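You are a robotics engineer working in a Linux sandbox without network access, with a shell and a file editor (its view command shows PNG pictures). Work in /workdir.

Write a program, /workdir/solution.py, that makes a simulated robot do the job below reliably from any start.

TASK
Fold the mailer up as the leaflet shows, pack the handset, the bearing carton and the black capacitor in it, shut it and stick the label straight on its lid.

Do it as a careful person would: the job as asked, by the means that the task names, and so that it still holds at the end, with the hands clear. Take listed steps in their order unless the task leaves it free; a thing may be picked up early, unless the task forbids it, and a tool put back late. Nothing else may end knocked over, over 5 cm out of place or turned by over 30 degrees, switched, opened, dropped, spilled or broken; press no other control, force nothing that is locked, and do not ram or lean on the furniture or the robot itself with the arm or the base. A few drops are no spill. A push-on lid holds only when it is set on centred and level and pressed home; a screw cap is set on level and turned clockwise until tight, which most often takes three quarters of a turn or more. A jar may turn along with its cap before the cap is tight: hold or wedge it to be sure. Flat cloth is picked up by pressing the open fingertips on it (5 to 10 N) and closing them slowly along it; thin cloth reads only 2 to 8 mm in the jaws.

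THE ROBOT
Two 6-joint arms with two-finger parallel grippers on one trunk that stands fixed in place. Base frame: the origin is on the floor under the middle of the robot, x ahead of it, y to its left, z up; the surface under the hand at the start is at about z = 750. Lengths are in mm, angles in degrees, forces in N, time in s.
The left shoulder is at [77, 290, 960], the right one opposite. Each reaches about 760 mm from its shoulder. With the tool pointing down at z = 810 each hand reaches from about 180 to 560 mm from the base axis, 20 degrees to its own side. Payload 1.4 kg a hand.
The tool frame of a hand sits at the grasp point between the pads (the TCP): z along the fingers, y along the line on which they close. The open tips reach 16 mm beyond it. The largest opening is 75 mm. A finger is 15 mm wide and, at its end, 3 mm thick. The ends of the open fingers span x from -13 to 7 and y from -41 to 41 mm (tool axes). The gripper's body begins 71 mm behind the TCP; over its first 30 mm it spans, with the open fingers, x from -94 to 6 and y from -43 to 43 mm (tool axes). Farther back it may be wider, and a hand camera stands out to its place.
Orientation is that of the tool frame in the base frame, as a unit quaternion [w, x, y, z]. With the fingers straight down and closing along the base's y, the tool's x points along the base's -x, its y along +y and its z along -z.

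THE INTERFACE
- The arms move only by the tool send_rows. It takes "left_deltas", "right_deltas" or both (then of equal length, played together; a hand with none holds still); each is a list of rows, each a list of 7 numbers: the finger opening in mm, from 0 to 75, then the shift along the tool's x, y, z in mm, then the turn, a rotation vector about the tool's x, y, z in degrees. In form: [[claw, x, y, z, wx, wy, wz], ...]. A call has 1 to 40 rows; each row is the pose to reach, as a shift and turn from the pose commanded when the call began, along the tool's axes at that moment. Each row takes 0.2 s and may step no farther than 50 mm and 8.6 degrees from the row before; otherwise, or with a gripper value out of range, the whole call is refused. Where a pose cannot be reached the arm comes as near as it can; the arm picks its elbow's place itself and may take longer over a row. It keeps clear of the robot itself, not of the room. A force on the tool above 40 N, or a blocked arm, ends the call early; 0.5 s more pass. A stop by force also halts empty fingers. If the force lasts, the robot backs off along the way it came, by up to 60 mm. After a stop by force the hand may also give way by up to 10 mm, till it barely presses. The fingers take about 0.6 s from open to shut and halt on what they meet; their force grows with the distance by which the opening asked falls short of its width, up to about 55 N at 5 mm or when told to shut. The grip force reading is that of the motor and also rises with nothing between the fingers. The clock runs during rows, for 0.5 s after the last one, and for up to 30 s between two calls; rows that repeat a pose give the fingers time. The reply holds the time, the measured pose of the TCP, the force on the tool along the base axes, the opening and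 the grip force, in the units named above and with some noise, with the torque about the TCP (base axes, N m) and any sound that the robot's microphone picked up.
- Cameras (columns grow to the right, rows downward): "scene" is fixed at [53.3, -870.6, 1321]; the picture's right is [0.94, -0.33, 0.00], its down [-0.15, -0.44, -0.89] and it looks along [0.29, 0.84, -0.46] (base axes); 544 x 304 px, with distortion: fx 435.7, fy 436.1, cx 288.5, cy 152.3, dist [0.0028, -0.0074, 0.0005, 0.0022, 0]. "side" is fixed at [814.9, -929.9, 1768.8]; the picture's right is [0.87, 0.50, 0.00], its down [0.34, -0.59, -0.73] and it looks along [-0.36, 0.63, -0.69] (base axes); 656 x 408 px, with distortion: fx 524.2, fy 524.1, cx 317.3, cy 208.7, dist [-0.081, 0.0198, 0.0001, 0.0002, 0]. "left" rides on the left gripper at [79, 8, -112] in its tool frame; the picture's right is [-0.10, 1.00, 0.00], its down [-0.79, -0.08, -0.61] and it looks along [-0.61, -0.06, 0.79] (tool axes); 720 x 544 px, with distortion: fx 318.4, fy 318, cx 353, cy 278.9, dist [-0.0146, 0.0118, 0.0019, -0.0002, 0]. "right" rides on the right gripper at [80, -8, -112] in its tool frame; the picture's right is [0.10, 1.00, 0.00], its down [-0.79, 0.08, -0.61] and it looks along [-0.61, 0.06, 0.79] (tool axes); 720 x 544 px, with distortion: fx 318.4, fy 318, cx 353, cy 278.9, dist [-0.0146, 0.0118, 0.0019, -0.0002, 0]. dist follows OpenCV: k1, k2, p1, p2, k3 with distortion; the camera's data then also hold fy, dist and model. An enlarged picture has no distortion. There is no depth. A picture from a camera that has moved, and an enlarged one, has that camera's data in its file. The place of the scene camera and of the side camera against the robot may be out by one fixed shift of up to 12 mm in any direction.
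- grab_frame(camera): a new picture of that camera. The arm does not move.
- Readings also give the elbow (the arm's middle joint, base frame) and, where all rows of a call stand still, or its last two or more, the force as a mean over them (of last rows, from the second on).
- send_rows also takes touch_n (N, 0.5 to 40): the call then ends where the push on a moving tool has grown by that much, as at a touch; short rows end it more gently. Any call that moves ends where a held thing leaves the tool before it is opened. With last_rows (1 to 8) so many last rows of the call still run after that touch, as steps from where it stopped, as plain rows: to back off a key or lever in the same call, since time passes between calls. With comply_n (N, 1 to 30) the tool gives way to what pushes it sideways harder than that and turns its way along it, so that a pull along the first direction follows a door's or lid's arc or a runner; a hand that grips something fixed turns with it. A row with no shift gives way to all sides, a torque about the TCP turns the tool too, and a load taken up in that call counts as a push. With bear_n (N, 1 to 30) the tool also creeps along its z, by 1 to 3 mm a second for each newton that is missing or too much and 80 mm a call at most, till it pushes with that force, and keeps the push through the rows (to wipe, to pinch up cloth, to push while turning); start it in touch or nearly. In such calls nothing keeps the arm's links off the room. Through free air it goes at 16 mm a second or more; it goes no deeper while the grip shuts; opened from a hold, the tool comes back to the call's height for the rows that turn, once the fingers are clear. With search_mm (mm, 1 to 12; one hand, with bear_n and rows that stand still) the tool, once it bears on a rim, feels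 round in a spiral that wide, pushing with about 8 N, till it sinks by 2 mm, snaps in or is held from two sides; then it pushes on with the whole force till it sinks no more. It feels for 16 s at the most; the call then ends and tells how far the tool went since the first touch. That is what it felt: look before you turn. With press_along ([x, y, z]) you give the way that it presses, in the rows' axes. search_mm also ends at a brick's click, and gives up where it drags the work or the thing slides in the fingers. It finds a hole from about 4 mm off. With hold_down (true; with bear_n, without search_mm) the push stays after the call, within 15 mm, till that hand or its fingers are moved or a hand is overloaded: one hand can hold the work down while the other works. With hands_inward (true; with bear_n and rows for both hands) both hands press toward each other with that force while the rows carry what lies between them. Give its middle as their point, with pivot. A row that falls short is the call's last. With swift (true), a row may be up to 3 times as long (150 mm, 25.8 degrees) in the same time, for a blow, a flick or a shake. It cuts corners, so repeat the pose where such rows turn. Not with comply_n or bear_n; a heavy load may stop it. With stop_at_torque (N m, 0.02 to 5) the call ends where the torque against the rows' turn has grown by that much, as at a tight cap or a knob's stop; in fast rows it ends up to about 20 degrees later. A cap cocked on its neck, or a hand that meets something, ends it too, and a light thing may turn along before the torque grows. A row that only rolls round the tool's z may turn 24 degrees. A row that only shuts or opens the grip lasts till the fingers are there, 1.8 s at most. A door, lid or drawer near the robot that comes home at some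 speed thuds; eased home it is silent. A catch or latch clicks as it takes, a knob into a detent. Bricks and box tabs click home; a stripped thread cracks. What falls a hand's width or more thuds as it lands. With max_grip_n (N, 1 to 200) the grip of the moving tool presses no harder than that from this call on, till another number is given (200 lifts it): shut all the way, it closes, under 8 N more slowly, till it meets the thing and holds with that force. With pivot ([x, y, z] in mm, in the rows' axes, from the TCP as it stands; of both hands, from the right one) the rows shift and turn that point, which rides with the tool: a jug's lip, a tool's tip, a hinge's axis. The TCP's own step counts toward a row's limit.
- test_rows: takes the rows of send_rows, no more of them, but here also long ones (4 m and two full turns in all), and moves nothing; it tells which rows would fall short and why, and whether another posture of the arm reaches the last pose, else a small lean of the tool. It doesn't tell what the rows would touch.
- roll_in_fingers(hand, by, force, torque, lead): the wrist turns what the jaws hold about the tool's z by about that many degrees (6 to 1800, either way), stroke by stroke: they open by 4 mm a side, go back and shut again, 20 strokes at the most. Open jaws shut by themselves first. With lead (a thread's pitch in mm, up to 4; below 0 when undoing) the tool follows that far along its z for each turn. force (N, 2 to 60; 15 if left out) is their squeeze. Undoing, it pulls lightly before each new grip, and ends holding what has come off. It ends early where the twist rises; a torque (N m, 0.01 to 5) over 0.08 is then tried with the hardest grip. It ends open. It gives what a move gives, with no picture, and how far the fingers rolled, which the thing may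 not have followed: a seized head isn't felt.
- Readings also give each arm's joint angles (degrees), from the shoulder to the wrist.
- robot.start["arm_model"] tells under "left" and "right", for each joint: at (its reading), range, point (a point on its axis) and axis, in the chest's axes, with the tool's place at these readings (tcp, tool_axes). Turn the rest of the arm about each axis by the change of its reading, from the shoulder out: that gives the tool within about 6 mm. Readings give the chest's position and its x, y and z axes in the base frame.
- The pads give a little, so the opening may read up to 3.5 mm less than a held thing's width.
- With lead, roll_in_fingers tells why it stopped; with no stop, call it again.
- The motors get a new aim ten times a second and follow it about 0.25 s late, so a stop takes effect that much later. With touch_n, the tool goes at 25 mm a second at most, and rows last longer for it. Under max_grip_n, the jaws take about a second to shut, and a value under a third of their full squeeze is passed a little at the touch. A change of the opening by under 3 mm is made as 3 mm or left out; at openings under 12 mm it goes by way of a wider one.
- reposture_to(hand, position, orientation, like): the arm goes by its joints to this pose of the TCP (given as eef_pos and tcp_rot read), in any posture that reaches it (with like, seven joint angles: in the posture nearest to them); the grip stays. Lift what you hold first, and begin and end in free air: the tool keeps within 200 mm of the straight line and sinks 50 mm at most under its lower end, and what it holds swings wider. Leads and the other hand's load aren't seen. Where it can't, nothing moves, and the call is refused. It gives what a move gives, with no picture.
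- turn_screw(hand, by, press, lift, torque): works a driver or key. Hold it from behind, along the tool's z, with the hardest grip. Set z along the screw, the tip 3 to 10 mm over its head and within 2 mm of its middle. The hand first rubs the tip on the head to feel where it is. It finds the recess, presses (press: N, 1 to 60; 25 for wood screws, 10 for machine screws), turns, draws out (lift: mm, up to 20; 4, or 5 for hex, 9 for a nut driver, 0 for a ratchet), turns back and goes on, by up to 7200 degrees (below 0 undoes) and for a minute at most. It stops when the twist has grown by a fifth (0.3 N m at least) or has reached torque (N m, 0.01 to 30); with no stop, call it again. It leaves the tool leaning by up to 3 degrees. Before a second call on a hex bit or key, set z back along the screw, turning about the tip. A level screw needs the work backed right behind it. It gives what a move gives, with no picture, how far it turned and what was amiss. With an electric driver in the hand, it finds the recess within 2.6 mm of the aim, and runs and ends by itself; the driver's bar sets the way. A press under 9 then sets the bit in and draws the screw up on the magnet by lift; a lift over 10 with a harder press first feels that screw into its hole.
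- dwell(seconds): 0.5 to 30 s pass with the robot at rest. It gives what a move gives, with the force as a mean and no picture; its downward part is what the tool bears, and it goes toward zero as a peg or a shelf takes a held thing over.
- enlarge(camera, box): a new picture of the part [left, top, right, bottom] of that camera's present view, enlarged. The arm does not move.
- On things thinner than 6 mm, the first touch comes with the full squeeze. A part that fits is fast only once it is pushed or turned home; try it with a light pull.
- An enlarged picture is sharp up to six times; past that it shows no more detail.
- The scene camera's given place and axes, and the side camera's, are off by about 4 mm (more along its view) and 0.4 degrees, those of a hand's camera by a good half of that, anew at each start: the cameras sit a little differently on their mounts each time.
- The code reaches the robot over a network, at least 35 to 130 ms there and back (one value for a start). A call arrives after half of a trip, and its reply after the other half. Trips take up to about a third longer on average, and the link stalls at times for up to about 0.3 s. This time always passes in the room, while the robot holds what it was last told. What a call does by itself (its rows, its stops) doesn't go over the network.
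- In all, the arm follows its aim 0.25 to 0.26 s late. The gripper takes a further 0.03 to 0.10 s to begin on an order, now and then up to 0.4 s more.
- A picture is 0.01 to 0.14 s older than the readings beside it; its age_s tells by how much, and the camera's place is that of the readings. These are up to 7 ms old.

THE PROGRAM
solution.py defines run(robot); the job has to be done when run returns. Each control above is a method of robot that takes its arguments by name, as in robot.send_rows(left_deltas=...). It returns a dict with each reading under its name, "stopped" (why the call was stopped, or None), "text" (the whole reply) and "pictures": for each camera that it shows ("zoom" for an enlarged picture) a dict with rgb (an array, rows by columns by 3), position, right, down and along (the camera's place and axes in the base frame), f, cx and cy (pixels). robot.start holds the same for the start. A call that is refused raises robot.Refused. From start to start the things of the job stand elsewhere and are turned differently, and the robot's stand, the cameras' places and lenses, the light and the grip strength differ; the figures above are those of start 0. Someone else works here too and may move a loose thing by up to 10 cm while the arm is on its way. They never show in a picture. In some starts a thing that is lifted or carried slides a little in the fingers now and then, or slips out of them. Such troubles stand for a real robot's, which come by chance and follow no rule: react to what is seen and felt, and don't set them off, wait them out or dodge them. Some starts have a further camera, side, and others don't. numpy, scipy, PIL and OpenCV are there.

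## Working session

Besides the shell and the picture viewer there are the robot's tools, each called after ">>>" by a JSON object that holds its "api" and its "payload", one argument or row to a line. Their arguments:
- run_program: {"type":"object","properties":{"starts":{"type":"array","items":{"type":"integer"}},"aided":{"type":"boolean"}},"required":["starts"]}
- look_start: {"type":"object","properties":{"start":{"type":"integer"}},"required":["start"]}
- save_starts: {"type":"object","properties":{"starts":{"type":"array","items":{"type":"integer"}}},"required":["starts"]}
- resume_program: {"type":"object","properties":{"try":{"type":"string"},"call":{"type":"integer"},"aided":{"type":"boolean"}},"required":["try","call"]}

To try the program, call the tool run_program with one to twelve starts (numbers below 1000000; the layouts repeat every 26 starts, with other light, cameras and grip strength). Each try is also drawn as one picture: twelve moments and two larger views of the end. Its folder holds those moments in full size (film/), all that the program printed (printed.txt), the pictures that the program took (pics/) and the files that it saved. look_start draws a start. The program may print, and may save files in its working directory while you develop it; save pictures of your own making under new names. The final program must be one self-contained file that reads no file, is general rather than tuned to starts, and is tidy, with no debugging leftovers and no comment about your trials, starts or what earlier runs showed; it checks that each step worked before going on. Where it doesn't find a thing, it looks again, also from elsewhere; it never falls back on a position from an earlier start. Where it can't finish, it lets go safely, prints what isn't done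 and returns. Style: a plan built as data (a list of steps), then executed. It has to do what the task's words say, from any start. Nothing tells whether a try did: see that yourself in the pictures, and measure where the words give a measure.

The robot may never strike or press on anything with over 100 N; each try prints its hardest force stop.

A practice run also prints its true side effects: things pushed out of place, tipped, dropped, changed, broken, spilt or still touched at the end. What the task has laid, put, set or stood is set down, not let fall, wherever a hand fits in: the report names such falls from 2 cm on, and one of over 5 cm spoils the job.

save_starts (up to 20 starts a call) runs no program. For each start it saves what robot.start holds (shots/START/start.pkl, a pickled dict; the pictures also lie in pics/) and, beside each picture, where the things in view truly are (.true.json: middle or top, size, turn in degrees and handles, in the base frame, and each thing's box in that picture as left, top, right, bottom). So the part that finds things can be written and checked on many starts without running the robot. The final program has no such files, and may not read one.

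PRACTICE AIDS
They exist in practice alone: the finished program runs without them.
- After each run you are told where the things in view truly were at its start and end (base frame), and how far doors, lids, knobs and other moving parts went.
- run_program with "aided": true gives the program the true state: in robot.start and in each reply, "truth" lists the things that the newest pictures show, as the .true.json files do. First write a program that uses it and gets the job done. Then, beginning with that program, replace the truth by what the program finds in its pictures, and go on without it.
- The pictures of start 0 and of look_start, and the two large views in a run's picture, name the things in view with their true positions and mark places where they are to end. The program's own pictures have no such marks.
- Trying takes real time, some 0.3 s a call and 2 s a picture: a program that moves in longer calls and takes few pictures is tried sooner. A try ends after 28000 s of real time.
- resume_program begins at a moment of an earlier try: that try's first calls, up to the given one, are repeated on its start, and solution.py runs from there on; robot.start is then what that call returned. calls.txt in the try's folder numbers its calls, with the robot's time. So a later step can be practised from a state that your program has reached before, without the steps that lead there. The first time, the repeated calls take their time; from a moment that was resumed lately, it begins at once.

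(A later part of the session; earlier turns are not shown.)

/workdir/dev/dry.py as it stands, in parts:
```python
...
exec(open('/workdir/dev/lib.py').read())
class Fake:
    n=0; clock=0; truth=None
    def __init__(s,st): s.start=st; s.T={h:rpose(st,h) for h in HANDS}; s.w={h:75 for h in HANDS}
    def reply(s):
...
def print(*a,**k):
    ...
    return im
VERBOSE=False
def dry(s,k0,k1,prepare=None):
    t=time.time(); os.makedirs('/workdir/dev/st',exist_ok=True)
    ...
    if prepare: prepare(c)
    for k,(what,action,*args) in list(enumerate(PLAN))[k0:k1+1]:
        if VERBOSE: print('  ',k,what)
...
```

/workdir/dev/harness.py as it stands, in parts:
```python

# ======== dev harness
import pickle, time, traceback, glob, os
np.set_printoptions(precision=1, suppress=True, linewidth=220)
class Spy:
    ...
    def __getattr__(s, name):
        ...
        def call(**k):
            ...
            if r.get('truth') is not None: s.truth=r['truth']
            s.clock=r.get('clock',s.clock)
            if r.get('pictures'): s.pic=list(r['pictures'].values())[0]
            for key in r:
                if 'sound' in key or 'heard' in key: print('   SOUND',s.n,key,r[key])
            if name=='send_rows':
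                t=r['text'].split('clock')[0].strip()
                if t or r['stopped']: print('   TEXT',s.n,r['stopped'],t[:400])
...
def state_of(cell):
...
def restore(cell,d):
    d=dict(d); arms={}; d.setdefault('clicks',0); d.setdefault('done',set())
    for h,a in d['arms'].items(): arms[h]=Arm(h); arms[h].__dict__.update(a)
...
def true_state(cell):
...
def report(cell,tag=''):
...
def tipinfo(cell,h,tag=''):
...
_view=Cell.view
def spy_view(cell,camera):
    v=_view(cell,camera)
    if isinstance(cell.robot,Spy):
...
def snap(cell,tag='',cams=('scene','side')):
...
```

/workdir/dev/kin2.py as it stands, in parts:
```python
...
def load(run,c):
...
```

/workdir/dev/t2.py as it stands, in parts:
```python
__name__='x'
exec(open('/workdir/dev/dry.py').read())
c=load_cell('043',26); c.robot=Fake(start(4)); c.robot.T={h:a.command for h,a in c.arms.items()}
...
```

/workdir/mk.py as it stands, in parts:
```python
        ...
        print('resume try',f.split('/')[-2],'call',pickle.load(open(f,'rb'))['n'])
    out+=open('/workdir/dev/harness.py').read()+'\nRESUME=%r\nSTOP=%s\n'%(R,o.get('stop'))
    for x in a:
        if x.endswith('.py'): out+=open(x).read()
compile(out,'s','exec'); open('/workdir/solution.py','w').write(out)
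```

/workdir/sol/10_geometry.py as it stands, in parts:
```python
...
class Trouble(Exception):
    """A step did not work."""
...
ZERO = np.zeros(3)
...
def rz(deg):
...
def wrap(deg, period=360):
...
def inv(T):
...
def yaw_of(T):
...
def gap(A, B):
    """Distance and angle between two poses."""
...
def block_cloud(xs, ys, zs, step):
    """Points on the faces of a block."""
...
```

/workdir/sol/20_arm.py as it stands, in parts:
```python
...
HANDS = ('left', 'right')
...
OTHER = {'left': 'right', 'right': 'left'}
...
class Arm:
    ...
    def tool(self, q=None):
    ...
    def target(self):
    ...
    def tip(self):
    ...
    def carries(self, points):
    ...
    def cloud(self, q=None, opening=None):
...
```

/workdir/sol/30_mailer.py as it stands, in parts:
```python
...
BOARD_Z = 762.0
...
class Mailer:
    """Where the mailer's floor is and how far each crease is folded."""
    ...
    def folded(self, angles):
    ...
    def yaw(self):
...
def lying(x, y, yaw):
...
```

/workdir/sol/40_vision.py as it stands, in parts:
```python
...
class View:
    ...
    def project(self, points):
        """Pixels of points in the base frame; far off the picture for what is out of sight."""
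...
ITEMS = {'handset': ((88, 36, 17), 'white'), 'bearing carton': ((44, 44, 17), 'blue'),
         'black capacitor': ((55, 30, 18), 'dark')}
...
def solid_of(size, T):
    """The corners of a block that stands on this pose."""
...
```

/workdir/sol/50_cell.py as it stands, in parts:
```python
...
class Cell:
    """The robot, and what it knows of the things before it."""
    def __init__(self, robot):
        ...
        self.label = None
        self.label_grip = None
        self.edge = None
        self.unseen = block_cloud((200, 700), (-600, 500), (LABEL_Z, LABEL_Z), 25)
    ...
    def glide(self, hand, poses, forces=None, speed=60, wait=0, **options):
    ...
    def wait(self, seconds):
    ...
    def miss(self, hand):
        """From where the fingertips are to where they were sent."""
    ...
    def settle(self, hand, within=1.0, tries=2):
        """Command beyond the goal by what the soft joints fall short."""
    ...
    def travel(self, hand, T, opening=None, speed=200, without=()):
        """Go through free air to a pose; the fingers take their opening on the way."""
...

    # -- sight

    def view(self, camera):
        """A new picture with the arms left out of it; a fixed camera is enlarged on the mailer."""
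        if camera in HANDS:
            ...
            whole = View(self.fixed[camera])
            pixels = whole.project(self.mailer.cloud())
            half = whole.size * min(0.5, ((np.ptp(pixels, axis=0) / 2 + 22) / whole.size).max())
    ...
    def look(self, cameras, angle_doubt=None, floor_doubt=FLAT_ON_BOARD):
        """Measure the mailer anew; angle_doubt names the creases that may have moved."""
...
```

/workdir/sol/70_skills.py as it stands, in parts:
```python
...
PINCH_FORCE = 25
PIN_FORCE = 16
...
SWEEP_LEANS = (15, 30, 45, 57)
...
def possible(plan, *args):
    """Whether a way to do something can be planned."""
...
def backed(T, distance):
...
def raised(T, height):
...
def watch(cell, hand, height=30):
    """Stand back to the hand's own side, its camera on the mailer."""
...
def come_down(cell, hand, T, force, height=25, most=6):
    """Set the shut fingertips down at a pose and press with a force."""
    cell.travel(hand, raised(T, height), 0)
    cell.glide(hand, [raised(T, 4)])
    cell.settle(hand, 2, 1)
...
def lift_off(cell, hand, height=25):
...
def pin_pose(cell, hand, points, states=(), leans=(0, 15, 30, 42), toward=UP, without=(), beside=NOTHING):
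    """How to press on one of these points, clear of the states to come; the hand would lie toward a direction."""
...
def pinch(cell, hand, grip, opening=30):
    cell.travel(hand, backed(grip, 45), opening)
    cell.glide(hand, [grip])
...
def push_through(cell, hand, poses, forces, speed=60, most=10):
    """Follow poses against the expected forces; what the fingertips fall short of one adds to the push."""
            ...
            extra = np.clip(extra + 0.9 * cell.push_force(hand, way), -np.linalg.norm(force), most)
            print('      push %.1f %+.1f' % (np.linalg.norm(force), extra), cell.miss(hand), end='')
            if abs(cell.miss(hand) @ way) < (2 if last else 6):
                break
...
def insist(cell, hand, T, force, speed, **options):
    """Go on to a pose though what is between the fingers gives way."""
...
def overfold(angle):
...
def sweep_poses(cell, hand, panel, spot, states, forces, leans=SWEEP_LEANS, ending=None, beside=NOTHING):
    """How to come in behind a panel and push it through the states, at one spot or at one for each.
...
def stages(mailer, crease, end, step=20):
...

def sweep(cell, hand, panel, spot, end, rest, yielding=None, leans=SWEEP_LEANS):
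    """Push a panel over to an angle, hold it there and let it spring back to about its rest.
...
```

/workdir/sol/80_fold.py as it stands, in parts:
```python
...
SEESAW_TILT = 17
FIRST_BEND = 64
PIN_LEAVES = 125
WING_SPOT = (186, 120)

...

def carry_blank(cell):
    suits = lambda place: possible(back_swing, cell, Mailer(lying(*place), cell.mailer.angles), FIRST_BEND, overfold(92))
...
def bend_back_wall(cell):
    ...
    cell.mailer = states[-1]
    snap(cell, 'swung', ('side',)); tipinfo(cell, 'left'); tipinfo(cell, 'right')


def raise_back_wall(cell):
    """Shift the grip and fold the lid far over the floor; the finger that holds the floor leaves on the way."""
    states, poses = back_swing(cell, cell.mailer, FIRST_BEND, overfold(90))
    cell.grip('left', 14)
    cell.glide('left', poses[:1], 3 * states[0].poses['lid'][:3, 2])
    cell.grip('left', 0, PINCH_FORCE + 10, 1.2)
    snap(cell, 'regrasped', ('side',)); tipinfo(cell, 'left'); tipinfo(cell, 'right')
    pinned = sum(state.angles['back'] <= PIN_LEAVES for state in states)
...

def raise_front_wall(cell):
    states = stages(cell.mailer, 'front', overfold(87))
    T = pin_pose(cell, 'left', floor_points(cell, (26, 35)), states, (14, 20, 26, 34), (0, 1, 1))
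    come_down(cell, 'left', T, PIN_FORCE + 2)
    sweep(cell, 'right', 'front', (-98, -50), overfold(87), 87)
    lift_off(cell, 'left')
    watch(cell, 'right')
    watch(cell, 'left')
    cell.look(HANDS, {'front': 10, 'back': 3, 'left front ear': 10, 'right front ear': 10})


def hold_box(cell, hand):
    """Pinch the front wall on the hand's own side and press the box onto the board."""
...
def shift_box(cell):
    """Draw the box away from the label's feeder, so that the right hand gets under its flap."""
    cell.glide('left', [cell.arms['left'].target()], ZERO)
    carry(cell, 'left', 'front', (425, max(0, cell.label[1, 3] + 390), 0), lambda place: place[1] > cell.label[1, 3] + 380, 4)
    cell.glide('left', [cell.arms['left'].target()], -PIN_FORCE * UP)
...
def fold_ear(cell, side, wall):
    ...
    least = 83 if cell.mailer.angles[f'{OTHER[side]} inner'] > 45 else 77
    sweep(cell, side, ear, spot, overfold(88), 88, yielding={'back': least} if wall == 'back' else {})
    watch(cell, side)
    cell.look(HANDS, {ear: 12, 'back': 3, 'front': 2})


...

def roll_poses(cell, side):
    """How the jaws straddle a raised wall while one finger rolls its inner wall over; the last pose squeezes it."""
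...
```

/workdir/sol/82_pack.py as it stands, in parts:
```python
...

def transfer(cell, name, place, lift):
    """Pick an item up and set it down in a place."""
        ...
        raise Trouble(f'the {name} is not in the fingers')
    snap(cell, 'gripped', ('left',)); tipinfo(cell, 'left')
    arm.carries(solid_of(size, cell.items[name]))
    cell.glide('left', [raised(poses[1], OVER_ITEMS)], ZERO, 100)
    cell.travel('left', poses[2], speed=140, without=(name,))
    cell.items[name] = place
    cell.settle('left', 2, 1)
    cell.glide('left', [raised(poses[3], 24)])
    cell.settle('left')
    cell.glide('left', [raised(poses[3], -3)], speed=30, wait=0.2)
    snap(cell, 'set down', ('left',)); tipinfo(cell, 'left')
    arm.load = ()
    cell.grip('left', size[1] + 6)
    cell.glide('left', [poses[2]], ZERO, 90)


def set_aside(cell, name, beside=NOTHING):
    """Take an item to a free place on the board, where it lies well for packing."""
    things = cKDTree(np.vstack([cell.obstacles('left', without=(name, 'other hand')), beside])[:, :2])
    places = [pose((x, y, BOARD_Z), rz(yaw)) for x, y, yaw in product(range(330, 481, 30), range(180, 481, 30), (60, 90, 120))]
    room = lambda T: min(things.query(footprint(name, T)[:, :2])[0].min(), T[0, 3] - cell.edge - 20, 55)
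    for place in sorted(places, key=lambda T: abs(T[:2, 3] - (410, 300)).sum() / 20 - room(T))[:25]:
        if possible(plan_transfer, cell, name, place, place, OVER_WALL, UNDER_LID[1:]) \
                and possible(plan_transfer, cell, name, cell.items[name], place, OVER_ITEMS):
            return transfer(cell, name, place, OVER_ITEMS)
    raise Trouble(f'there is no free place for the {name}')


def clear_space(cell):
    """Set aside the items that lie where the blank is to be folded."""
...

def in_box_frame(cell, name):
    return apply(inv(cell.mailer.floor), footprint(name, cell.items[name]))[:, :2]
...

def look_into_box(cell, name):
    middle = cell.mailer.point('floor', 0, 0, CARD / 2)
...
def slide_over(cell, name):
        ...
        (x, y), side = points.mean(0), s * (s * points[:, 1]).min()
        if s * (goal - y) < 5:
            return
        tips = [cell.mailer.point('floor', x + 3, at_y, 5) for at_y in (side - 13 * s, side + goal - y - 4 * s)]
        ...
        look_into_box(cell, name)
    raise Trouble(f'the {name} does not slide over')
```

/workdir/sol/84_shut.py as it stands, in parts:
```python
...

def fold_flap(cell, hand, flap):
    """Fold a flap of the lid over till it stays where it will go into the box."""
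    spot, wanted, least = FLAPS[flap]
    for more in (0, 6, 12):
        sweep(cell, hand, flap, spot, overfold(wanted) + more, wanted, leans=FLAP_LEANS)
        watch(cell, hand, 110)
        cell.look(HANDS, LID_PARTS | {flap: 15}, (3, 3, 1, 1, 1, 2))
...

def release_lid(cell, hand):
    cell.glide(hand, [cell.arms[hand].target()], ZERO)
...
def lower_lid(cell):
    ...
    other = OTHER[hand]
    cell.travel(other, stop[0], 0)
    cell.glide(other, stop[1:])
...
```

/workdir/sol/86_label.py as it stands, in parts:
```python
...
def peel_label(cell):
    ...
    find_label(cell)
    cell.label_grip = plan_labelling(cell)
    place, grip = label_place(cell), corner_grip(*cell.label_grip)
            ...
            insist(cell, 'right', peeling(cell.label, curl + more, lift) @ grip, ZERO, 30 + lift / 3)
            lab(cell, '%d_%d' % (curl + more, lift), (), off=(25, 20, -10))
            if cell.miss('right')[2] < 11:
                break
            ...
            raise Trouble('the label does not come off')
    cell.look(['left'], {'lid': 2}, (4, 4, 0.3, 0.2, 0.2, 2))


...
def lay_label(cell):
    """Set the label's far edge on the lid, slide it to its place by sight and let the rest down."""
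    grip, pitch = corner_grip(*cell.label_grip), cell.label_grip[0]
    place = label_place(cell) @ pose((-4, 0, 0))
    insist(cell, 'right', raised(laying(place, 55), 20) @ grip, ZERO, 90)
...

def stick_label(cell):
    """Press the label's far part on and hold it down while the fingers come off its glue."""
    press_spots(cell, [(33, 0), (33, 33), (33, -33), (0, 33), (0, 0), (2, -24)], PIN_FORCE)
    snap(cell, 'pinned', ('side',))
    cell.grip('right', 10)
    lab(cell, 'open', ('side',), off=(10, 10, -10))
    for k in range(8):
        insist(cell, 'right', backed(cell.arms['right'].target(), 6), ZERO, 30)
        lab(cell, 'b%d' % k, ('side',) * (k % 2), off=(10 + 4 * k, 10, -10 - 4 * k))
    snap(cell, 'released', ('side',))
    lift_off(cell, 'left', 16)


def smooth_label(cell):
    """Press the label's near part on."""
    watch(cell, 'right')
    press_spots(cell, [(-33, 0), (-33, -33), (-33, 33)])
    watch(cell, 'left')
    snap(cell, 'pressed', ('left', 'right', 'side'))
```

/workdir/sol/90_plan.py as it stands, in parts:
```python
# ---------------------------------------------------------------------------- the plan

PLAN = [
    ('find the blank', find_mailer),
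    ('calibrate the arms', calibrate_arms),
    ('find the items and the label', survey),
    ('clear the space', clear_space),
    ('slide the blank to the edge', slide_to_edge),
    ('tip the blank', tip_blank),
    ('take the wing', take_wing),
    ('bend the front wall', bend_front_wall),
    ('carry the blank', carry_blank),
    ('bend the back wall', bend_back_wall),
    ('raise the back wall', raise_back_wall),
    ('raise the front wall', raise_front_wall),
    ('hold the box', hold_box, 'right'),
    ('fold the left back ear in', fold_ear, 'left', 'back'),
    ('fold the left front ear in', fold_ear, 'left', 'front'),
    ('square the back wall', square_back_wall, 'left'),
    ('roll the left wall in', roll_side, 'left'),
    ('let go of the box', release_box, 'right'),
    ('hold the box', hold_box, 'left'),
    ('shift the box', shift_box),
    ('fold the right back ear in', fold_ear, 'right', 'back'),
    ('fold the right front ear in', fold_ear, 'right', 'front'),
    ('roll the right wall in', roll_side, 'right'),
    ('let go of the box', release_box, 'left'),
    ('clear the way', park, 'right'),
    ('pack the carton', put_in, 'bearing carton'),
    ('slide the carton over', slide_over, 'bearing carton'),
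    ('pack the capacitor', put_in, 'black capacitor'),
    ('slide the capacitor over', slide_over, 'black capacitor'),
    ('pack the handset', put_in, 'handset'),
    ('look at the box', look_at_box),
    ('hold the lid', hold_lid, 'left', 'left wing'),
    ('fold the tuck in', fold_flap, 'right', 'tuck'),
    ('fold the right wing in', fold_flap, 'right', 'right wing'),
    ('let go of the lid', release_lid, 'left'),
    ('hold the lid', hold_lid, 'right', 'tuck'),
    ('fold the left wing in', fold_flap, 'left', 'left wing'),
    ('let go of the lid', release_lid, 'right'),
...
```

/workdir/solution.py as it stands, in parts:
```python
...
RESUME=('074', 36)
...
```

```bash
cd /workdir; cat dev/d0.txt dev/d1.txt | cut -c1-200; sed -n '1,34p' sol/10_geometry.py; sed -n '136,197p' sol/20_arm.py; cat exp/e24.py; cat exp/lablib.py | head -30
```

```text
0 ok t777 cpu 19 [431.4 -15.  762.8] 0
2 ok t782 cpu 19 [424.9 130.  762.8] 0
4 ok t761 cpu 20 [424.9  80.  762.8] 0
"""Fold the mailer, pack it, shut it and label it.

The arms are first calibrated against the flat blank. Every crease is then folded well past
its place, so that it springs back to where it belongs and no hand has to hold it there.
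Lengths are in mm, angles in degrees, forces in N; a pose is a 4 x 4 matrix in the base frame.
"""
import re
from contextlib import suppress
from functools import lru_cache
from itertools import product

import cv2
import numpy as np
from scipy.ndimage import map_coordinates
from scipy.optimize import least_squares
from scipy.spatial import ConvexHull, cKDTree
from scipy.spatial.transform import Rotation


class Trouble(Exception):
    """A step did not work."""


class Slip(Trouble):
    """A move ended because what was between the fingers gave way or left them."""


# ---------------------------------------------------------------------------- geometry

DOWN = np.diag([-1.0, 1.0, -1.0])
UP = np.array([0.0, 0.0, 1.0])
ZERO = np.zeros(3)
NOTHING = np.zeros((0, 3))

class Arm:
    """One arm: how its readings err, what it was told and where it is."""

    def __init__(self, hand):
        self.hand = hand
        self.errors = np.zeros(17)      # joint zeros, foot shift, foot tilt, camera shift, camera turn
        self.mount = np.eye(4)
        self.joints = np.zeros(6)
        self.command = np.eye(4)
        self.adrift = False             # the robot fell short of a row and took another pose for the command
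        self.goal = np.zeros(6)
        self.lead = np.zeros(6)
        self.heading = np.zeros(6)
        self.opening = 75.0
        self.width = 75.0
        self.force = np.zeros(3)
        self.load = ()

    def foot(self):
        tilt = rx(self.errors[9]) @ ry(self.errors[10])
        return pose(self.errors[6:9]) @ about((60, 300 * SIGN[self.hand], 900), tilt)

    def frames(self, q):
        """True link frames at these readings."""
        foot = self.foot()
        return [foot @ F for F in link_frames(self.hand, q + self.errors[:6] + sag(self.hand, q))]

    def tool(self, q=None):
        return self.frames(self.joints if q is None else q)[-1]

    def target(self):
        return self.tool(self.goal)

    def tip(self):
        return apply(self.tool(), TIP)

    def camera(self, q=None):
        return self.tool(q) @ pose(self.errors[11:14]) @ self.mount @ pose(rotation=turn(self.errors[14:17]))

    def readings_for(self, T):
        """The joint readings at which the tool truly has this pose."""
        q = inverse(self.hand, inv(self.foot()) @ T) - self.errors[:6]
        return q - sag(self.hand, q)

    def lead_for(self, T, force):
        """How far the joints must be sent beyond a pose for the fingertips to push with a force."""
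        return np.degrees(joint_torques(self.hand, self.readings_for(T), force) / STIFFNESS)

    def row_to(self, T, opening):
        step = inv(self.command) @ T
        return [float(v) for v in (opening, *step[:3, 3], *turn_vector(step[:3, :3]))]

    def shape(self, opening=None):
        return hand_shape(int(np.ceil((self.opening if opening is None else opening) / 5) * 5), self.load)

    def carries(self, points):
        self.load = tuple(map(tuple, apply(inv(self.target()), points)))

    def cloud(self, q=None, opening=None):
        frames = self.frames(self.joints if q is None else q)
        shell = corners((-23, 23), (-23, 23), (-23, 23))
        return np.vstack([apply(frames[-1], self.shape(opening).cloud)] + [shell + c for c in link_spheres(frames)])
_ll=lay_label
_pl=peel_label
def pl(cell):
    cell.arms['left'].adrift=True; _pl(cell)
PLAN[38]=('peel',pl)
_rep=report
def report(cell,tag=''):
    T={t['name']:t for t in cell.robot.truth or []}
    if tag: _rep(cell,tag)
    if 'label' in T and 'mailer lid' in T:
        t=T['label']; y=cell.mailer.yaw()-yaw_of(cell.to_world)
        print('      label-lid',rz(-y)@(np.subtract(t['centre'],T['mailer lid']['centre'])),'yaw %.0f'%wrap(t['yaw']+90-y),'tilt',t['tilt'],t.get('foot_top_z'),'lid',T['mailer lid']['centre'])

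def zoom(cell, cam, point, half, name):
    if cam in HANDS:
        p = cell.robot.grab_frame(camera=cam)['pictures'][cam]
        u = View(p, cell.arms[cam].camera()).project(np.array([point]))[0]
        u = np.clip(u, (half, half*.75), np.subtract((720,544), (half, half*.75))).astype(int)
        im = p['rgb'][u[1]-int(half*.75):u[1]+int(half*.75), u[0]-half:u[0]+half]
    else:
        v = View(cell.fixed[cam]); u = v.project(np.array([point]))[0]; size=v.size
        u = np.clip(u, (half, half*.75), np.subtract(size, (half, half*.75)))
        box = [float(x) for x in (u[0]-half, u[1]-half*.75, u[0]+half, u[1]+half*.75)]
        im = cell.robot.enlarge(camera=cam, box=box)['pictures']['zoom']['rgb']
    cv2.imwrite('z%04d_%s.png' % (cell.robot.n, name), im[:, :, ::-1])
def lab(cell, tag, cams=('left', 'side'), off=(30, 10, -10), hand='right'):
    p = cell.arms[hand].tip() + off
    for c in cams:
        zoom(cell, c, p, {'left': 130, 'right': 200, 'scene': 75, 'side': 60}[c], tag)
    W = cell.to_world; s = '  %-8s' % tag
    for t in cell.robot.truth:
        if 'label' in t['name']: s += ' %s %s y%.0f t%s %s|' % (t['name'][-6:], apply(W, t['centre']), t['yaw'] + yaw_of(W), t['tilt'], t.get('foot_top_z'))
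    a = cell.arms[hand]; print(s, 'tip', a.tip(), 'miss', cell.miss(hand), a.force, a.width)
```

```bash
cd /workdir; mkdir -p /tmp/new && cp sol/*.py /tmp/new/ && cd /tmp/new && python3 - <<'E'
def sub(f,a,b,n=1):
    s=open(f).read(); assert s.count(a)>=1,(f,a); open(f,'w').write(s.replace(a,b) if n==0 else s.replace(a,b,n))
def cut(f,a,b,new):
    s=open(f).read(); i=s.index(a); j=s.index(b,i) if b else len(s); open(f,'w').write(s[:i]+new+s[j:])
sub('10_geometry.py',"import re\n","import re\nfrom collections import namedtuple\n")
sub('50_cell.py',"    # -- sight\n",'''    def touches(self, hand):
        return np.linalg.norm(self.mailer.cloud() - self.arms[hand].tip(), axis=1).min() < 14

    def approach(self, hand, T, opening=None, **options):
        """Go up to the mailer and, unless the other hand holds it, make sure that it is still there."""
        self.travel(hand, T, opening, **options)
        if not self.touches(OTHER[hand]):
            believed = self.mailer
            self.look([hand], floor_doubt=(10, 10, 0.3, 0.2, 0.2, 4))
            if np.greater(gap(believed.floor, self.mailer.floor), (9, 5)).any():
                raise Trouble('the mailer has moved')
            self.mailer = believed

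    # -- sight
''')
sub('50_cell.py','''    def view(self, camera):
        """A new picture with the arms left out of it; a fixed camera is enlarged on the mailer."""''','''    def view(self, camera, focus=None):
        """A new picture with the arms left out of it; a fixed camera is enlarged on some points, or on the mailer."""''')
sub('50_cell.py',"whole.project(self.mailer.cloud())","whole.project(self.mailer.cloud() if focus is None else focus)")
sub('70_skills.py',"    cell.travel(hand, raised(T, height), 0)\n    cell.glide(hand, [raised(T, 4)])","    cell.approach(hand, raised(T, height), 0)\n    cell.glide(hand, [raised(T, 4)])")
sub('70_skills.py',"    cell.travel(hand, backed(grip, 45), opening)","    cell.approach(hand, backed(grip, 45), opening)")
sub('70_skills.py',"""            print('      push %.1f %+.1f' % (np.linalg.norm(force), extra), cell.miss(hand), end='')
""","")
sub('70_skills.py',"                break\n    print()\n","                break\n")
cut('70_skills.py','def sweep(cell',None,'''def sweep(cell, hand, panel, spot, end, rest, yielding, leans):
    """Push a panel over to an angle, hold it there and let it spring back to about its rest."""
    start = cell.mailer.angles
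    states = [state.folded({crease: np.interp(state.angles[panel], (60, 130), (start[crease], angle))
                            for crease, angle in yielding.items()}) for state in stages(cell.mailer, panel, end)]
    forces = push_forces(states, panel, spot)
    poses = sweep_poses(cell, hand, panel, spot, states, forces, leans)
    cell.travel(hand, poses[0], 0)
    cell.glide(hand, poses[1:3])
    push_through(cell, hand, poses[3:], forces[1:])
    cell.mailer = states[-1]
    snap(cell, 'pushed', ())
    cell.wait(4)
    back = [T for T, state in zip(poses[1:], [cell.mailer.folded({panel: states[0].angles[panel] - 12}), *states])
            if state.angles[panel] > rest - 38][::-1]
    cell.glide(hand, back[1:] + [backed(back[-1], 40)], ZERO, 90)
    cell.mailer = cell.mailer.folded({panel: rest})


def fold_over(cell, hand, panel, spot, wanted, least, doubts, yielding=None, leans=SWEEP_LEANS, height=30):
    """Fold a panel over, harder each time, till it is seen to stay beyond the least angle; the other hand holds the mailer.

    doubts names other creases that may move, and yielding the angles to which they give way under the push.
    """
    for more in (0, 6, 12, None):
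        if cell.mailer.angles[panel] > least:
            return
        if more is not None:
            sweep(cell, hand, panel, spot, overfold(wanted) + more, wanted, yielding or {}, leans)
            watch(cell, hand, height)
            cell.look(HANDS, doubts | {panel: 14}, (5, 5, 0.6, 0.6, 0.6, 2.5))
            report(cell, 'swept')
    raise Trouble(f'the {panel} does not stay folded')
''')
cut('80_fold.py','def raise_front_wall','def hold_box','''def raise_front_wall(cell):
    states = stages(cell.mailer, 'front', overfold(87))
    T = pin_pose(cell, 'left', floor_points(cell, (26, 35)), states, (14, 20, 26, 34), (0, 1, 1))
    come_down(cell, 'left', T, PIN_FORCE + 2)
    fold_over(cell, 'right', 'front', (-98, -50), 87, UPRIGHT, {'back': 3, 'left front ear': 10, 'right front ear': 10})
    lift_off(cell, 'left')
    watch(cell, 'left')
    cell.look(HANDS, {'front': 3, 'back': 3, 'left front ear': 5, 'right front ear': 5})


''')
sub('80_fold.py',"FIRST_BEND = 64\n","FIRST_BEND = 64\nUPRIGHT = 74        # from this angle on, the side walls will draw a wall or an ear upright\n")
sub('80_fold.py','''    sweep(cell, side, ear, spot, overfold(88), 88, yielding={'back': least} if wall == 'back' else {})
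    watch(cell, side)
    cell.look(HANDS, {ear: 12, 'back': 3, 'front': 2})
''','''    fold_over(cell, side, ear, spot, 88, UPRIGHT, {'back': 3, 'front': 2}, {'back': least} if wall == 'back' else {})
''')
sub('80_fold.py','''    states, poses = back_swing(cell, cell.mailer, FIRST_BEND, overfold(90))
    cell.grip('left', 14)
    cell.glide('left', poses[:1], 3 * states[0].poses['lid'][:3, 2])
    cell.grip('left', 0, PINCH_FORCE + 10, 1.2)
''','''    if cell.touches('left'):
        states, poses = back_swing(cell, cell.mailer, FIRST_BEND, overfold(90))
        cell.grip('left', 14)
        cell.glide('left', poses[:1], 3 * states[0].poses['lid'][:3, 2])
    else:
        states, (_, _, *poses) = back_swing(cell, cell.mailer, cell.mailer.angles['back'], overfold(90), 50)
        come_down(cell, 'right', pin_under_lid(cell), PIN_FORCE)
        pinch(cell, 'left', poses[0], 50)
    cell.grip('left', 0, PINCH_FORCE + 10, 1.2)
''')
cut('84_shut.py','def fold_flap','def release_lid','''def fold_flap(cell, hand, flap):
    """Fold a flap of the lid over till it stays where it will go into the box."""
    fold_over(cell, hand, flap, *FLAPS[flap], LID_PARTS, leans=FLAP_LEANS, height=110)


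''')
sub('84_shut.py',"    cell.travel(other, stop[0], 0)","    cell.approach(other, stop[0], 0)")
# packing
cut('82_pack.py',"    snap(cell, 'gripped'","def set_aside",'''    snap(cell, 'gripped', ('left',)); tipinfo(cell, 'left')
    arm.carries(solid_of(size, cell.items[name]))
    try:
        cell.glide('left', [raised(poses[1], OVER_ITEMS)], ZERO, 100)
        (cell.approach if lift == OVER_WALL else cell.travel)('left', poses[2], speed=140, without=(name,))
        cell.settle('left', 2, 1)
        set_down(cell, poses[3])
        cell.items[name] = place
    except Trouble:
        if arm.width > size[1] - 6:
            cell.travel('left', raised(poses[1], OVER_ITEMS), speed=140, without=(name,))
            set_down(cell, poses[1])
        raise
    finally:
        arm.load = ()
    snap(cell, 'set down', ('left',)); tipinfo(cell, 'left')
    cell.grip('left', size[1] + 6)
    cell.glide('left', [raised(poses[3], OVER_WALL)], ZERO, 90)


''')
sub('82_pack.py',"def transfer(cell",'''def set_down(cell, T):
    cell.glide('left', [raised(T, 24)])
    cell.settle('left')
    cell.glide('left', [raised(T, -3)], speed=30, wait=0.2)
    if cell.miss('left')[2] < -12:
        raise Trouble('the item does not get down to its place')


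def transfer(cell''')
sub('82_pack.py',"            return transfer(cell, name, place, OVER_ITEMS)\n","            transfer(cell, name, place, OVER_ITEMS)\n            cell.grip('left', ITEMS[name][0][1] + 26)\n            return find_again(cell, name)\n")
cut('82_pack.py','def clear_space','def in_box_frame','''def in_the_way(cell):
    """The items that lie where the blank is to be folded."""
    blank = cKDTree(Mailer(lying(*work_place(cell))).cloud()[:, :2])
    return [name for name, T in cell.items.items() if blank.query(footprint(name, T)[:, :2])[0].min() < 15]


def clear_space(cell):
    for name in in_the_way(cell):
        set_aside(cell, name, Mailer(lying(*work_place(cell))).cloud())


''')
sub('82_pack.py',"def look_into_box",'''def still_to_slide(cell, name):
    _, first, last = PLACES[name]
    return np.sign(last - first) * (last - in_box_frame(cell, name)[:, 1].mean()) > 5


def look_into_box''')
sub('82_pack.py',"        if s * (goal - y) < 5:\n","        if not still_to_slide(cell, name):\n")
sub('82_pack.py',"    raise Trouble(f'the {name} does not slide over')\n","")
# label
cut('86_label.py',"    cell.label_grip = plan_labelling(cell)","    over =","""    chosen = plan_labelling(cell)
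    place, grip = label_place(cell), corner_grip(*chosen)
""")
sub('86_label.py',"""            lab(cell, '%d_%d' % (curl + more, lift), (), off=(25, 20, -10))
""","            tipinfo(cell, 'right')\n")
sub('86_label.py',"""    cell.look(['left'], {'lid': 2}, (4, 4, 0.3, 0.2, 0.2, 2))
""","""    cell.label_grip = chosen
    cell.look(['left'], {'lid': 2}, (8, 8, 0.3, 0.2, 0.2, 3))
""")
sub('86_label.py',"""    grip, pitch = corner_grip(*cell.label_grip), cell.label_grip[0]
""","""    if cell.label_grip is None:
        return
    grip, pitch = corner_grip(*cell.label_grip), cell.label_grip[0]
""")
cut('86_label.py',"def stick_label",None,'''def stick_label(cell):
    """Press the label's far part on and hold it down while the fingers come off its glue."""
    if cell.label_grip is not None:
        press_spots(cell, [(33, 0), (33, 33), (33, -33), (0, 33), (0, 0), (2, -24)], 12)
        cell.grip('right', 10)
        insist(cell, 'right', backed(cell.arms['right'].target(), 48), ZERO, 25)
        cell.label_grip = None
        snap(cell, 'released', ('side',))
        lift_off(cell, 'left', 16)


def smooth_label(cell):
    """Press the label's near part on, and see that it lies on the lid."""
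    watch(cell, 'right')
    press_spots(cell, [(-33, 0), (-33, -33), (-33, 33)])
    watch(cell, 'left')
    cell.look(HANDS, {'lid': 4})
    label_offset(cell, 'left', 0, 0)
    cell.labelled = True
''')
sub('50_cell.py',"        self.label_grip = None\n","        self.label_grip = None          # how the right hand holds the label, while it does\n        self.labelled = False\n")
open('90_plan.py','w').write('''# ---------------------------------------------------------------------------- the plan

Stage = namedtuple('Stage', 'job done creases steps')      # creases: those that a mishap in this stage may leave anywhere


def bent(*limits):
    """The check that creases, each followed by its least angle, are folded."""
    return lambda cell: all(cell.mailer.angles[crease] > least for crease, least in zip(limits[::2], limits[1::2]))


def side_stage(side, before, after):
    holder = OTHER[side]
    parts = [f'{side} {part}' for part in ('outer', 'top', 'inner', 'back ear', 'front ear')]
    return Stage(f'fold the {side} ears in and roll the {side} wall over them', lambda cell: rolled_in(cell, side), ['back', *parts],
                 [(hold_box, holder), *before, (fold_ear, side, 'back'), (fold_ear, side, 'front'), *after,
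                  (roll_side, side), (release_box, holder)])


def packing_stage(name):
    return Stage(f'pack the {name}', lambda cell: packed(cell, name) and not still_to_slide(cell, name), [],
                 [(park, 'right'), (put_in, name), (slide_over, name)])


PLAN = [
    Stage('find the mailer, the items and the label', lambda cell: cell.label is not None, None,
          [(find_mailer,), (calibrate_arms,), (survey,)]),
    Stage('clear the space', lambda cell: not in_the_way(cell), [], [(clear_space,)]),
    Stage('lift the lid off the board', bent('back', 15), ['front', 'back', 'left wing'],
          [(slide_to_edge,), (tip_blank,), (take_wing,), (bend_front_wall,), (carry_blank,), (bend_back_wall,)]),
    Stage('fold the back wall up', bent('back', UPRIGHT), ['back', 'lid', 'left wing'], [(raise_back_wall,)]),
    Stage('fold the front wall up', bent('front', UPRIGHT), ['front'], [(raise_front_wall,)]),
    side_stage('left', [], [(square_back_wall, 'left')]),
    side_stage('right', [(shift_box,)], []),
    *map(packing_stage, PLACES),
    Stage('fold the tuck and the right wing in', bent('tuck', FLAPS['tuck'][2], 'right wing', FLAPS['right wing'][2]),
          ['lid', 'tuck', 'right wing'],
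          [(look_at_box,), (hold_lid, 'left', 'left wing'), (fold_flap, 'right', 'tuck'), (fold_flap, 'right', 'right wing'),
           (release_lid, 'left')]),
    Stage('fold the left wing in', bent('left wing', FLAPS['left wing'][2]), ['lid', 'tuck', 'left wing'],
          [(hold_lid, 'right', 'tuck'), (fold_flap, 'left', 'left wing'), (release_lid, 'right')]),
    Stage('shut the lid', bent('lid', SHUT - 4), ['lid', 'tuck'], [(shut_lid,), (press_lid,)]),
    Stage('peel the label off its feeder', lambda cell: cell.label_grip is not None, [], [(peel_label,)]),
    Stage('stick the label on the lid', lambda cell: cell.labelled, [], [(lay_label,), (stick_label,), (smooth_label,)]),
    Stage('leave the lid shut', bent('lid', SHUT - 4), ['lid'], [(shut_lid,), (press_lid,)]),
]


# ---------------------------------------------------------------------------- carrying it out

ATTEMPTS = 4


def free_hand(cell, hand):
    """Stop pressing, let go and draw back."""
    arm = cell.arms[hand]
    insist(cell, hand, arm.tool(), ZERO, 60)
    if arm.tip()[2] < BOARD_Z + 100 or cell.touches(hand):
        cell.grip(hand, min(75, arm.width + 14))
        for distance in (70, 35):
            with suppress(Trouble):
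                return insist(cell, hand, backed(arm.target(), distance), ZERO, 60)


def recover(cell, creases):
    """After a mishap: free the hands, but for one that holds the label, and see how the mailer lies now."""
    hands = [hand for hand in HANDS if hand == 'left' or cell.label_grip is None]
    for hand in hands:
        free_hand(cell, hand)
    if creases is None:
        return
    cell.mailer = Mailer(lying(*cell.mailer.floor[:2, 3], cell.mailer.yaw()), cell.mailer.angles)
    for height in (30, 110):
        with suppress(Trouble):
            for hand in hands:
                watch(cell, hand, height)
            cell.look(hands, dict.fromkeys(creases, 22), (30, 30, 0.3, 0.2, 0.2, 12))
            return cell.look(hands, dict.fromkeys(creases, 5))
    raise Trouble('the mailer is not to be seen')


def perform(cell, action, *arguments):
    action(cell, *arguments)


def carry_out(cell, stage):
    """Take a stage's steps and check its result; after a mishap, look again and try anew."""
    for _ in range(ATTEMPTS):
        try:
            for step in stage.steps:
                perform(cell, *step)
            if stage.done(cell):
                return True
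            raise Trouble('the result is not as it should be')
        except (Trouble, cell.robot.Refused) as trouble:
            print(f'Trying to {stage.job}: {trouble}')
        with suppress(Trouble, cell.robot.Refused):
            recover(cell, stage.creases)
            if stage.done(cell):
                return True
    return False


def run(robot):
    cell = Cell(robot)
    for number, stage in enumerate(PLAN):
        if not carry_out(cell, stage):
            print('Not done: ' + '; '.join(later.job for later in PLAN[number:]) + '.')
            break
    else:
        print('The mailer is folded, packed, shut and labelled.')
    for hand, action in product(HANDS, (free_hand, park)):
        with suppress(Trouble, robot.Refused):
            action(cell, hand)
''')
sub('80_fold.py',"def roll_poses",'''def rolled_in(cell, side):
    angles = cell.mailer.angles
    return angles[f'{side} outer'] > 83 and angles[f'{side} top'] + angles[f'{side} inner'] > 164


def roll_poses''')
E
cat /workdir/dev/d0.txt /workdir/dev/d1.txt | cut -c1-200
```

```text
0 ok t777 cpu 19 [431.4 -15.  762.8] 0
2 ok t782 cpu 19 [424.9 130.  762.8] 0
4 ok t761 cpu 20 [424.9  80.  762.8] 0
1 ok t762 cpu 19 [424.9  22.  762.8] 0
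    aside bearing carton True [278. 113.] [420. 360.] 60
    aside black capacitor True [389. 250.] [330. 390.] 60
5 ok t804 cpu 80 [431.4   0.  762.8] 0
```

```bash
cd /workdir; python3 - <<'E'
s=open('dev/harness.py').read(); s=s[:s.index('def run(robot):')]
s=s.replace("def spy_view(cell,camera):\n    v=_view(cell,camera)","def spy_view(cell,camera,*a):\n    v=_view(cell,camera,*a)")
s=s.replace("d.setdefault('done',set())","d.setdefault('labelled',False); d.setdefault('label_grip',None)")
s=s.replace("            s.clock=r.get('clock',s.clock)\n","""            s.clock=r.get('clock',s.clock)
            for t in r.get('truth') or []:
                if t['name'] in ('mailer','label',*ITEMS):
                    p=np.array(t['centre']); o=s.__dict__.setdefault('last',{}).get(t['name'],p); s.last[t['name']]=p
                    if np.linalg.norm(p-o)>12: print('   MOVED',s.n,t['name'],o,'->',p,'yaw',t['yaw'],'tilt',t['tilt'])
""")
s+='''def run(robot):
    global PLAN, recover, ATTEMPTS
    k0=0; flat=[(i,st) for i,S in enumerate(PLAN) for st in S.steps]; ATTEMPTS=TRIES
    if RESUME:
        run_,k0=RESUME; ck=pickle.load(open(glob.glob('/workdir/runs/%s_*/ck%02d.pkl'%(run_,k0))[0],'rb'))
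        cell=Cell.__new__(Cell); restore(cell,ck['state']); cell.robot=Spy(robot,ck['n'])
    else: cell=Cell(Spy(robot))
    class Stop(BaseException): pass
    skip=[k0]
    def wrapped(k,action):
        def go(cell,*args):
            if k<skip[0]: return
            skip[0]=0
            if not os.path.exists('ck%02d.pkl'%k): pickle.dump(dict(state=state_of(cell),n=cell.robot.n),open('ck%02d.pkl'%k,'wb'))
            if k==STOP: raise Stop
            t=time.time(); c=time.process_time(); n=cell.robot.n; print('== %d %s %s (call %d)'%(k,action.__name__,' '.join(args),cell.robot.n))
            try: action(cell,*args)
            except Exception as e:
                print('FAILED',repr(e),[f.name+':'+str(f.lineno) for f in traceback.extract_tb(e.__traceback__)][1:])
                for h in HANDS: cell.mailer and tipinfo(cell,h)
                try: snap(cell,'fail',('scene','side','left','right'))
                except Exception as e2: print(repr(e2))
                raise
            finally: pickle.dump(cell.robot.log,open('log.pkl','wb'))
            if action is calibrate_arms:
                fl,_=true_state(cell)
                if fl is not None: cell.to_world=cell.mailer.floor@inv(lying(fl[0][0],fl[0][1],fl[1]))
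            if cell.robot.n>n and action is not park: report(cell,'real %.0f cpu %.0f'%(time.time()-t,time.process_time()-c))
        return go
    PLAN=[S._replace(steps=[(wrapped(k,st[0]),*st[1:]) for k,(j,st) in enumerate(flat) if j==i]) for i,S in enumerate(PLAN) if i>=flat[k0][0]]
    _recover=recover
    def recover(cell,creases):
        try: _recover(cell,creases)
        except Exception as e:
            print('RECOVERY FAILED',repr(e),[f.name+':'+str(f.lineno) for f in traceback.extract_tb(e.__traceback__)][1:]); raise
        finally: report(cell,'recovered')
    globals()['Cell']=lambda r:cell
    try: final_run(cell.robot)
    except Stop: pass
    snap(cell,'end',('side',))
    T={t['name']:t for t in cell.robot.truth or []}
    if 'label' in T and 'mailer lid' in T and hasattr(cell,'to_world'):
        t=T['label']; y=T['mailer']['yaw']+90 if 'mailer' in T else cell.mailer.yaw()-yaw_of(cell.to_world)
        print('   label-lid',rz(-y)@(np.subtract(t['centre'],T['mailer lid']['centre'])),'yaw %.0f'%wrap(t['yaw']+90-y,90),'tilt',t['tilt'])
'''
s=s.replace("# ======== dev harness\n","# ======== dev harness\nfinal_run=run\n")
open('dev/harness.py','w').write(s)
s=open('mk.py').read().replace("'\\nRESUME=%r\\nSTOP=%s\\n'%(R,o.get('stop'))","'\\nRESUME=%r\\nSTOP=%s\\nTRIES=%s\\n'%(R,o.get('stop'),o.get('tries',2))"); open('mk.py','w').write(s)
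s=open('dev/dry.py').read().replace("list(enumerate(PLAN))[k0:k1+1]","list(enumerate(FLAT))[k0:k1+1]").replace("VERBOSE=False","VERBOSE=False\nFLAT=[(st[0].__name__,*st) for S in PLAN for st in S.steps]")
s=s.replace("class Fake:\n","class Fake:\n    Refused=KeyError\n")
open('/tmp/new/dry.py','w').write(s)
E
sleep 420; cat /workdir/dev/d0.txt /workdir/dev/d1.txt | cut -c1-200
```

```text
0 ok t777 cpu 19 [431.4 -15.  762.8] 0
2 ok t782 cpu 19 [424.9 130.  762.8] 0
4 ok t761 cpu 20 [424.9  80.  762.8] 0
1 ok t762 cpu 19 [424.9  22.  762.8] 0
6 ok t759 cpu 71 [424.9 130.  762.8] 0
    aside handset True [471. 241.] [480. 330.] 90
    aside bearing carton True [366. 227.] [390. 420.] 60
8 ok t800 cpu 73 [424.9  30.  762.8] 0
    aside bearing carton True [353. 157.] [420. 420.] 90
    aside black capacitor True [438. 197.] [360. 300.] 60
10 ok t836 cpu 72 [431.4   0.  762.8] 0
    aside handset True [482. 153.] [420. 330.] 60
    aside black capacitor True [294.  61.] [330. 360.] 60
12 ok t806 cpu 75 [431.4   0.  762.8] 0
14 FAILED 29 pack the handset there is no free place for the handset ['put_in', 'set_aside', 'set_aside'] [424.9  80. ] 0
    aside bearing carton True [475. 218.] [420. 420.] 120
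16 ok t773 cpu 75 [424.9  30.  762.8] 0
    aside handset True [479. 260.] [420. 330.] 60
    aside black capacitor False [281. 225.] [330. 240.] 120
18 ok t810 cpu 77 [424.9  80.  762.8] 0
    aside bearing carton True [278. 113.] [420. 360.] 60
    aside black capacitor True [389. 250.] [330. 390.] 60
5 ok t804 cpu 80 [431.4   0.  762.8] 0
    aside handset True [429. 160.] [420. 390.] 60
    aside bearing carton True [404. 250.] [480. 300.] 60
7 ok t810 cpu 80 [431.4   0.  762.8] 0
9 ok t768 cpu 67 [424.9  80.  762.8] 0
    aside handset True [429. 310.] [480. 390.] 60
11 ok t784 cpu 67 [424.9 130.  762.8] 0
    aside handset True [440. 227.] [420. 330.] 60
    aside black capacitor True [284. 148.] [330. 390.] 60
13 ok t798 cpu 76 [424.9  30.  762.8] 0
    aside handset False [304. 232.] [420. 300.] 60
15 ok t768 cpu 72 [424.9  30.  762.8] 0
    aside black capacitor True [472. 187.] [330. 330.] 60
17 ok t781 cpu 74 [424.9  80.  762.8] 0
```

```bash
cd /workdir; cp /tmp/new/dry.py dev/dry.py; rm /tmp/new/dry.py; cp /tmp/new/*.py sol/; cat > /tmp/t.py <<'E'
__name__='x'
exec(open('/workdir/dev/dry.py').read())
c=Cell.__new__(Cell); st,clock=pickle.load(open('dev/st/14_29.pkl','rb')); restore(c,st)
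print({n:(T[:2,3],round(yaw_of(T))) for n,T in c.items.items()}); VERBOSE=True
possible(plan_transfer,c,'handset',c.items['handset'],lying(420,300,60),32)
for i,f in enumerate(FLAT): print(i,f[0],*f[2:],end='; ')
E
OMP_NUM_THREADS=1 python3 /tmp/t.py; sleep 200; tail -n +17 dev/d0.txt; tail -n +18 dev/d1.txt
```

```text
{'handset': (array([478., 259.]), 3), 'bearing carton': (array([419.9,  34. ]), 0), 'black capacitor': (array([420.9, 129. ]), 0)}
      scene 0 allowed 144 reach 52 room 0 ['h3 l36 s-0 r-1 m41', 'h3 l36 s-0 r-1 m41', 'h-177 l6 s-180 r-1 m15', 'h-177 l6 s-180 r-1 m15']
      scene 1 allowed 144 reach 54 room 2 ['h-177 l12 s-180 r11 m5', 'h-177 l12 s-180 r11 m5', 'h-177 l6 s-180 r3 m20', 'h-177 l6 s-180 r3 m20']
      scene 2 allowed 144 reach 106 room 104 ['h-120 l30 s-180 r30 m14', 'h-120 l30 s-180 r30 m14', 'h-120 l30 s-180 r30 m16', 'h-120 l30 s-180 r30 m16']
      scene 3 allowed 144 reach 106 room 82 ['h60 l6 s0 r17 m53', 'h60 l6 s0 r17 m53', 'h60 l6 s0 r17 m52', 'h60 l6 s0 r17 m52']
0 find_mailer; 1 calibrate_arms; 2 survey; 3 clear_space; 4 slide_to_edge; 5 tip_blank; 6 take_wing; 7 bend_front_wall; 8 carry_blank; 9 bend_back_wall; 10 raise_back_wall; 11 raise_front_wall; 12 hold_box right; 13 fold_ear left back; 14 fold_ear left front; 15 square_back_wall left; 16 roll_side left; 17 release_box right; 18 hold_box left; 19 shift_box; 20 fold_ear right back; 21 fold_ear right front; 22 roll_side right; 23 release_box left; 24 park right; 25 put_in bearing carton; 26 slide_over bearing carton; 27 park right; 28 put_in black capacitor; 29 slide_over black capacitor; 30 park right; 31 put_in handset; 32 slide_over handset; 33 look_at_box; 34 hold_lid left left wing; 35 fold_flap right tuck; 36 fold_flap right right wing; 37 release_lid left; 38 hold_lid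 right tuck; 39 fold_flap left left wing; 40 release_lid right; 41 shut_lid; 42 press_lid; 43 peel_label; 44 lay_label; 45 stick_label; 46 smooth_label; 47 shut_lid; 48 press_lid; 16 ok t773 cpu 75 [424.9  30.  762.8] 0
    aside handset True [479. 260.] [420. 330.] 60
    aside black capacitor False [281. 225.] [330. 240.] 120
18 ok t810 cpu 77 [424.9  80.  762.8] 0
    aside handset True [462. 212.] [420. 330.] 60
    aside bearing carton True [319. 127.] [330. 390.] 60
    aside black capacitor False [275. 238.] [420. 180.] 90
20 ok t849 cpu 106 [431.4   0.  762.8] 0
22 FAILED 6 take the wing the left hand has no room for its work ['take_wing', 'pinch_poses', 'choose', 'choose'] [446.6 -12.2] -18
24 ok t766 cpu 66 [424.9  80.  762.8] 0
    aside bearing carton True [314. 151.] [480. 480.] 60
19 ok t802 cpu 80 [431.4   0.  762.8] 0
21 FAILED 27 pack the capacitor there is no free place for the black capacitor ['put_in', 'set_aside', 'set_aside'] [424.9  80. ] 0
23 ok t801 cpu 75 [424.9  80.  762.8] 0
    aside black capacitor True [337. 230.] [480. 390.] 60
25 ok t781 cpu 69 [424.9  80.  762.8] 0
```

```bash
cd /workdir; OMP_NUM_THREADS=1 timeout 100 python3 dev/dry.py 4 7 22 9 24 2>&1 | cut -c1-230 | grep -A6 "take_wing\|^[0-9]"; python3 - <<'E'
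def sub(f,a,b,n=1):
    s=open(f).read(); assert s.count(a)>=1,(f,a); open(f,'w').write(s.replace(a,b) if n==0 else s.replace(a,b,n))
def cut(f,a,b,new):
    s=open(f).read(); i=s.index(a); j=s.index(b,i) if b else len(s); open(f,'w').write(s[:i]+new+s[j:])
cut('sol/82_pack.py','def in_the_way','def in_box_frame','''def work_area(cell):
    """Where the blank is to be folded, and where the open lid would hinder the hand from picking."""
    x, y, _ = box_place(cell)
    return np.vstack([Mailer(lying(*work_place(cell))).cloud(), block_cloud((x - 30, x + 160), (y, y + 195), (BOARD_Z, BOARD_Z), 12)])


def in_the_way(cell):
    area = cKDTree(work_area(cell)[:, :2])
    return [name for name, T in cell.items.items() if area.query(footprint(name, T)[:, :2])[0].min() < 15]


def clear_space(cell):
    for name in in_the_way(cell):
        set_aside(cell, name, work_area(cell))


''')
sub('sol/80_fold.py','def carry_blank','''def box_place(cell):
    """Where the box is finished: far enough from the label's feeder for the right hand to get under its flap."""
    return 425, max(0, cell.label[1, 3] + 390), 0


def carry_blank''')
sub('sol/80_fold.py','''    """Draw the box away from the label's feeder, so that the right hand gets under its flap."""
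''','''    """Draw the held box to where it is finished."""
''')
sub('sol/80_fold.py',"(425, max(0, cell.label[1, 3] + 390), 0), lambda","box_place(cell), lambda")
E
```

```text
   6 take_wing
      scene 0 allowed 13 reach 6 room 6 ['h-73 l70 s60 r22 m22', 'h-69 l72 s58 r20 m31', 'h-64 l75 s57 r20 m34', 'h-60 l78 s56 r13 m37']
      scene 1 allowed 13 reach 6 room 4 ['h-73 l70 s60 r13 m9', 'h-69 l72 s58 r10 m28', 'h-64 l75 s57 r8 m37', 'h-60 l78 s56 r4 m41']
      scene 2 allowed 13 reach 6 room 4 ['h-73 l70 s60 r13 m9', 'h-69 l72 s58 r10 m28', 'h-64 l75 s57 r8 m37', 'h-60 l78 s56 r4 m41']
      scene 3 allowed 13 reach 8 room 6 ['h-80 l76 s53 r20 m16', 'h-76 l79 s52 r18 m23', 'h-72 l82 s51 r13 m25', 'h-68 l85 s51 r10 m29']
      scene 4 allowed 13 reach 7 room 7 ['h-85 l74 s24 r29 m18', 'h-87 l69 s25 r29 m21', 'h-83 l79 s23 r28 m16', 'h-81 l83 s23 r26 m15']
22 FAILED 6 take_wing the left hand has no room for its work ['take_wing', 'pinch_poses', 'choose', 'choose'] [446.6 -12.2] -18
   4 slide_to_edge
     r h0 l0 s90 r26 m15 | h0 l0 s90 r12 m19 | h0 l0 s90 r12 m23 | h0 l0 s90 r12 m41
     l h-90 l15 s-15 r13 m25 | h-90 l15 s-15 r24 m25
   5 tip_blank
     r h93 l12 s-0 r13 m57 | h93 l12 s-0 r24 m53
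   6 take_wing
     l h-72 l69 s62 r22 m26 | h-72 l69 s62 r17 m22 | h-72 l69 s62 r18 m22 | h-70 l79 s52 r18 m24 | h-69 l97 s23 r18 m6
   7 bend_front_wall
     r h48 l15 s45 r13 m50 | h48 l15 s45 r23 m46
9 ok t86 cpu 10 [440.3  15.5 789.1] -12
   4 slide_to_edge
     r h0 l0 s90 r26 m15 | h0 l0 s90 r12 m19 | h0 l0 s90 r12 m23 | h0 l0 s90 r12 m41
     l h-90 l15 s-15 r13 m25 | h-90 l15 s-15 r24 m25
   5 tip_blank
     r h93 l12 s-0 r13 m57 | h93 l12 s-0 r24 m53
   6 take_wing
     l h-72 l69 s62 r22 m26 | h-72 l69 s62 r17 m22 | h-72 l69 s62 r18 m22 | h-70 l79 s52 r18 m24 | h-69 l97 s23 r18 m6
   7 bend_front_wall
     r h48 l15 s45 r13 m50 | h48 l15 s45 r23 m46
24 ok t86 cpu 9 [440.3  15.5 789.1] -12
```

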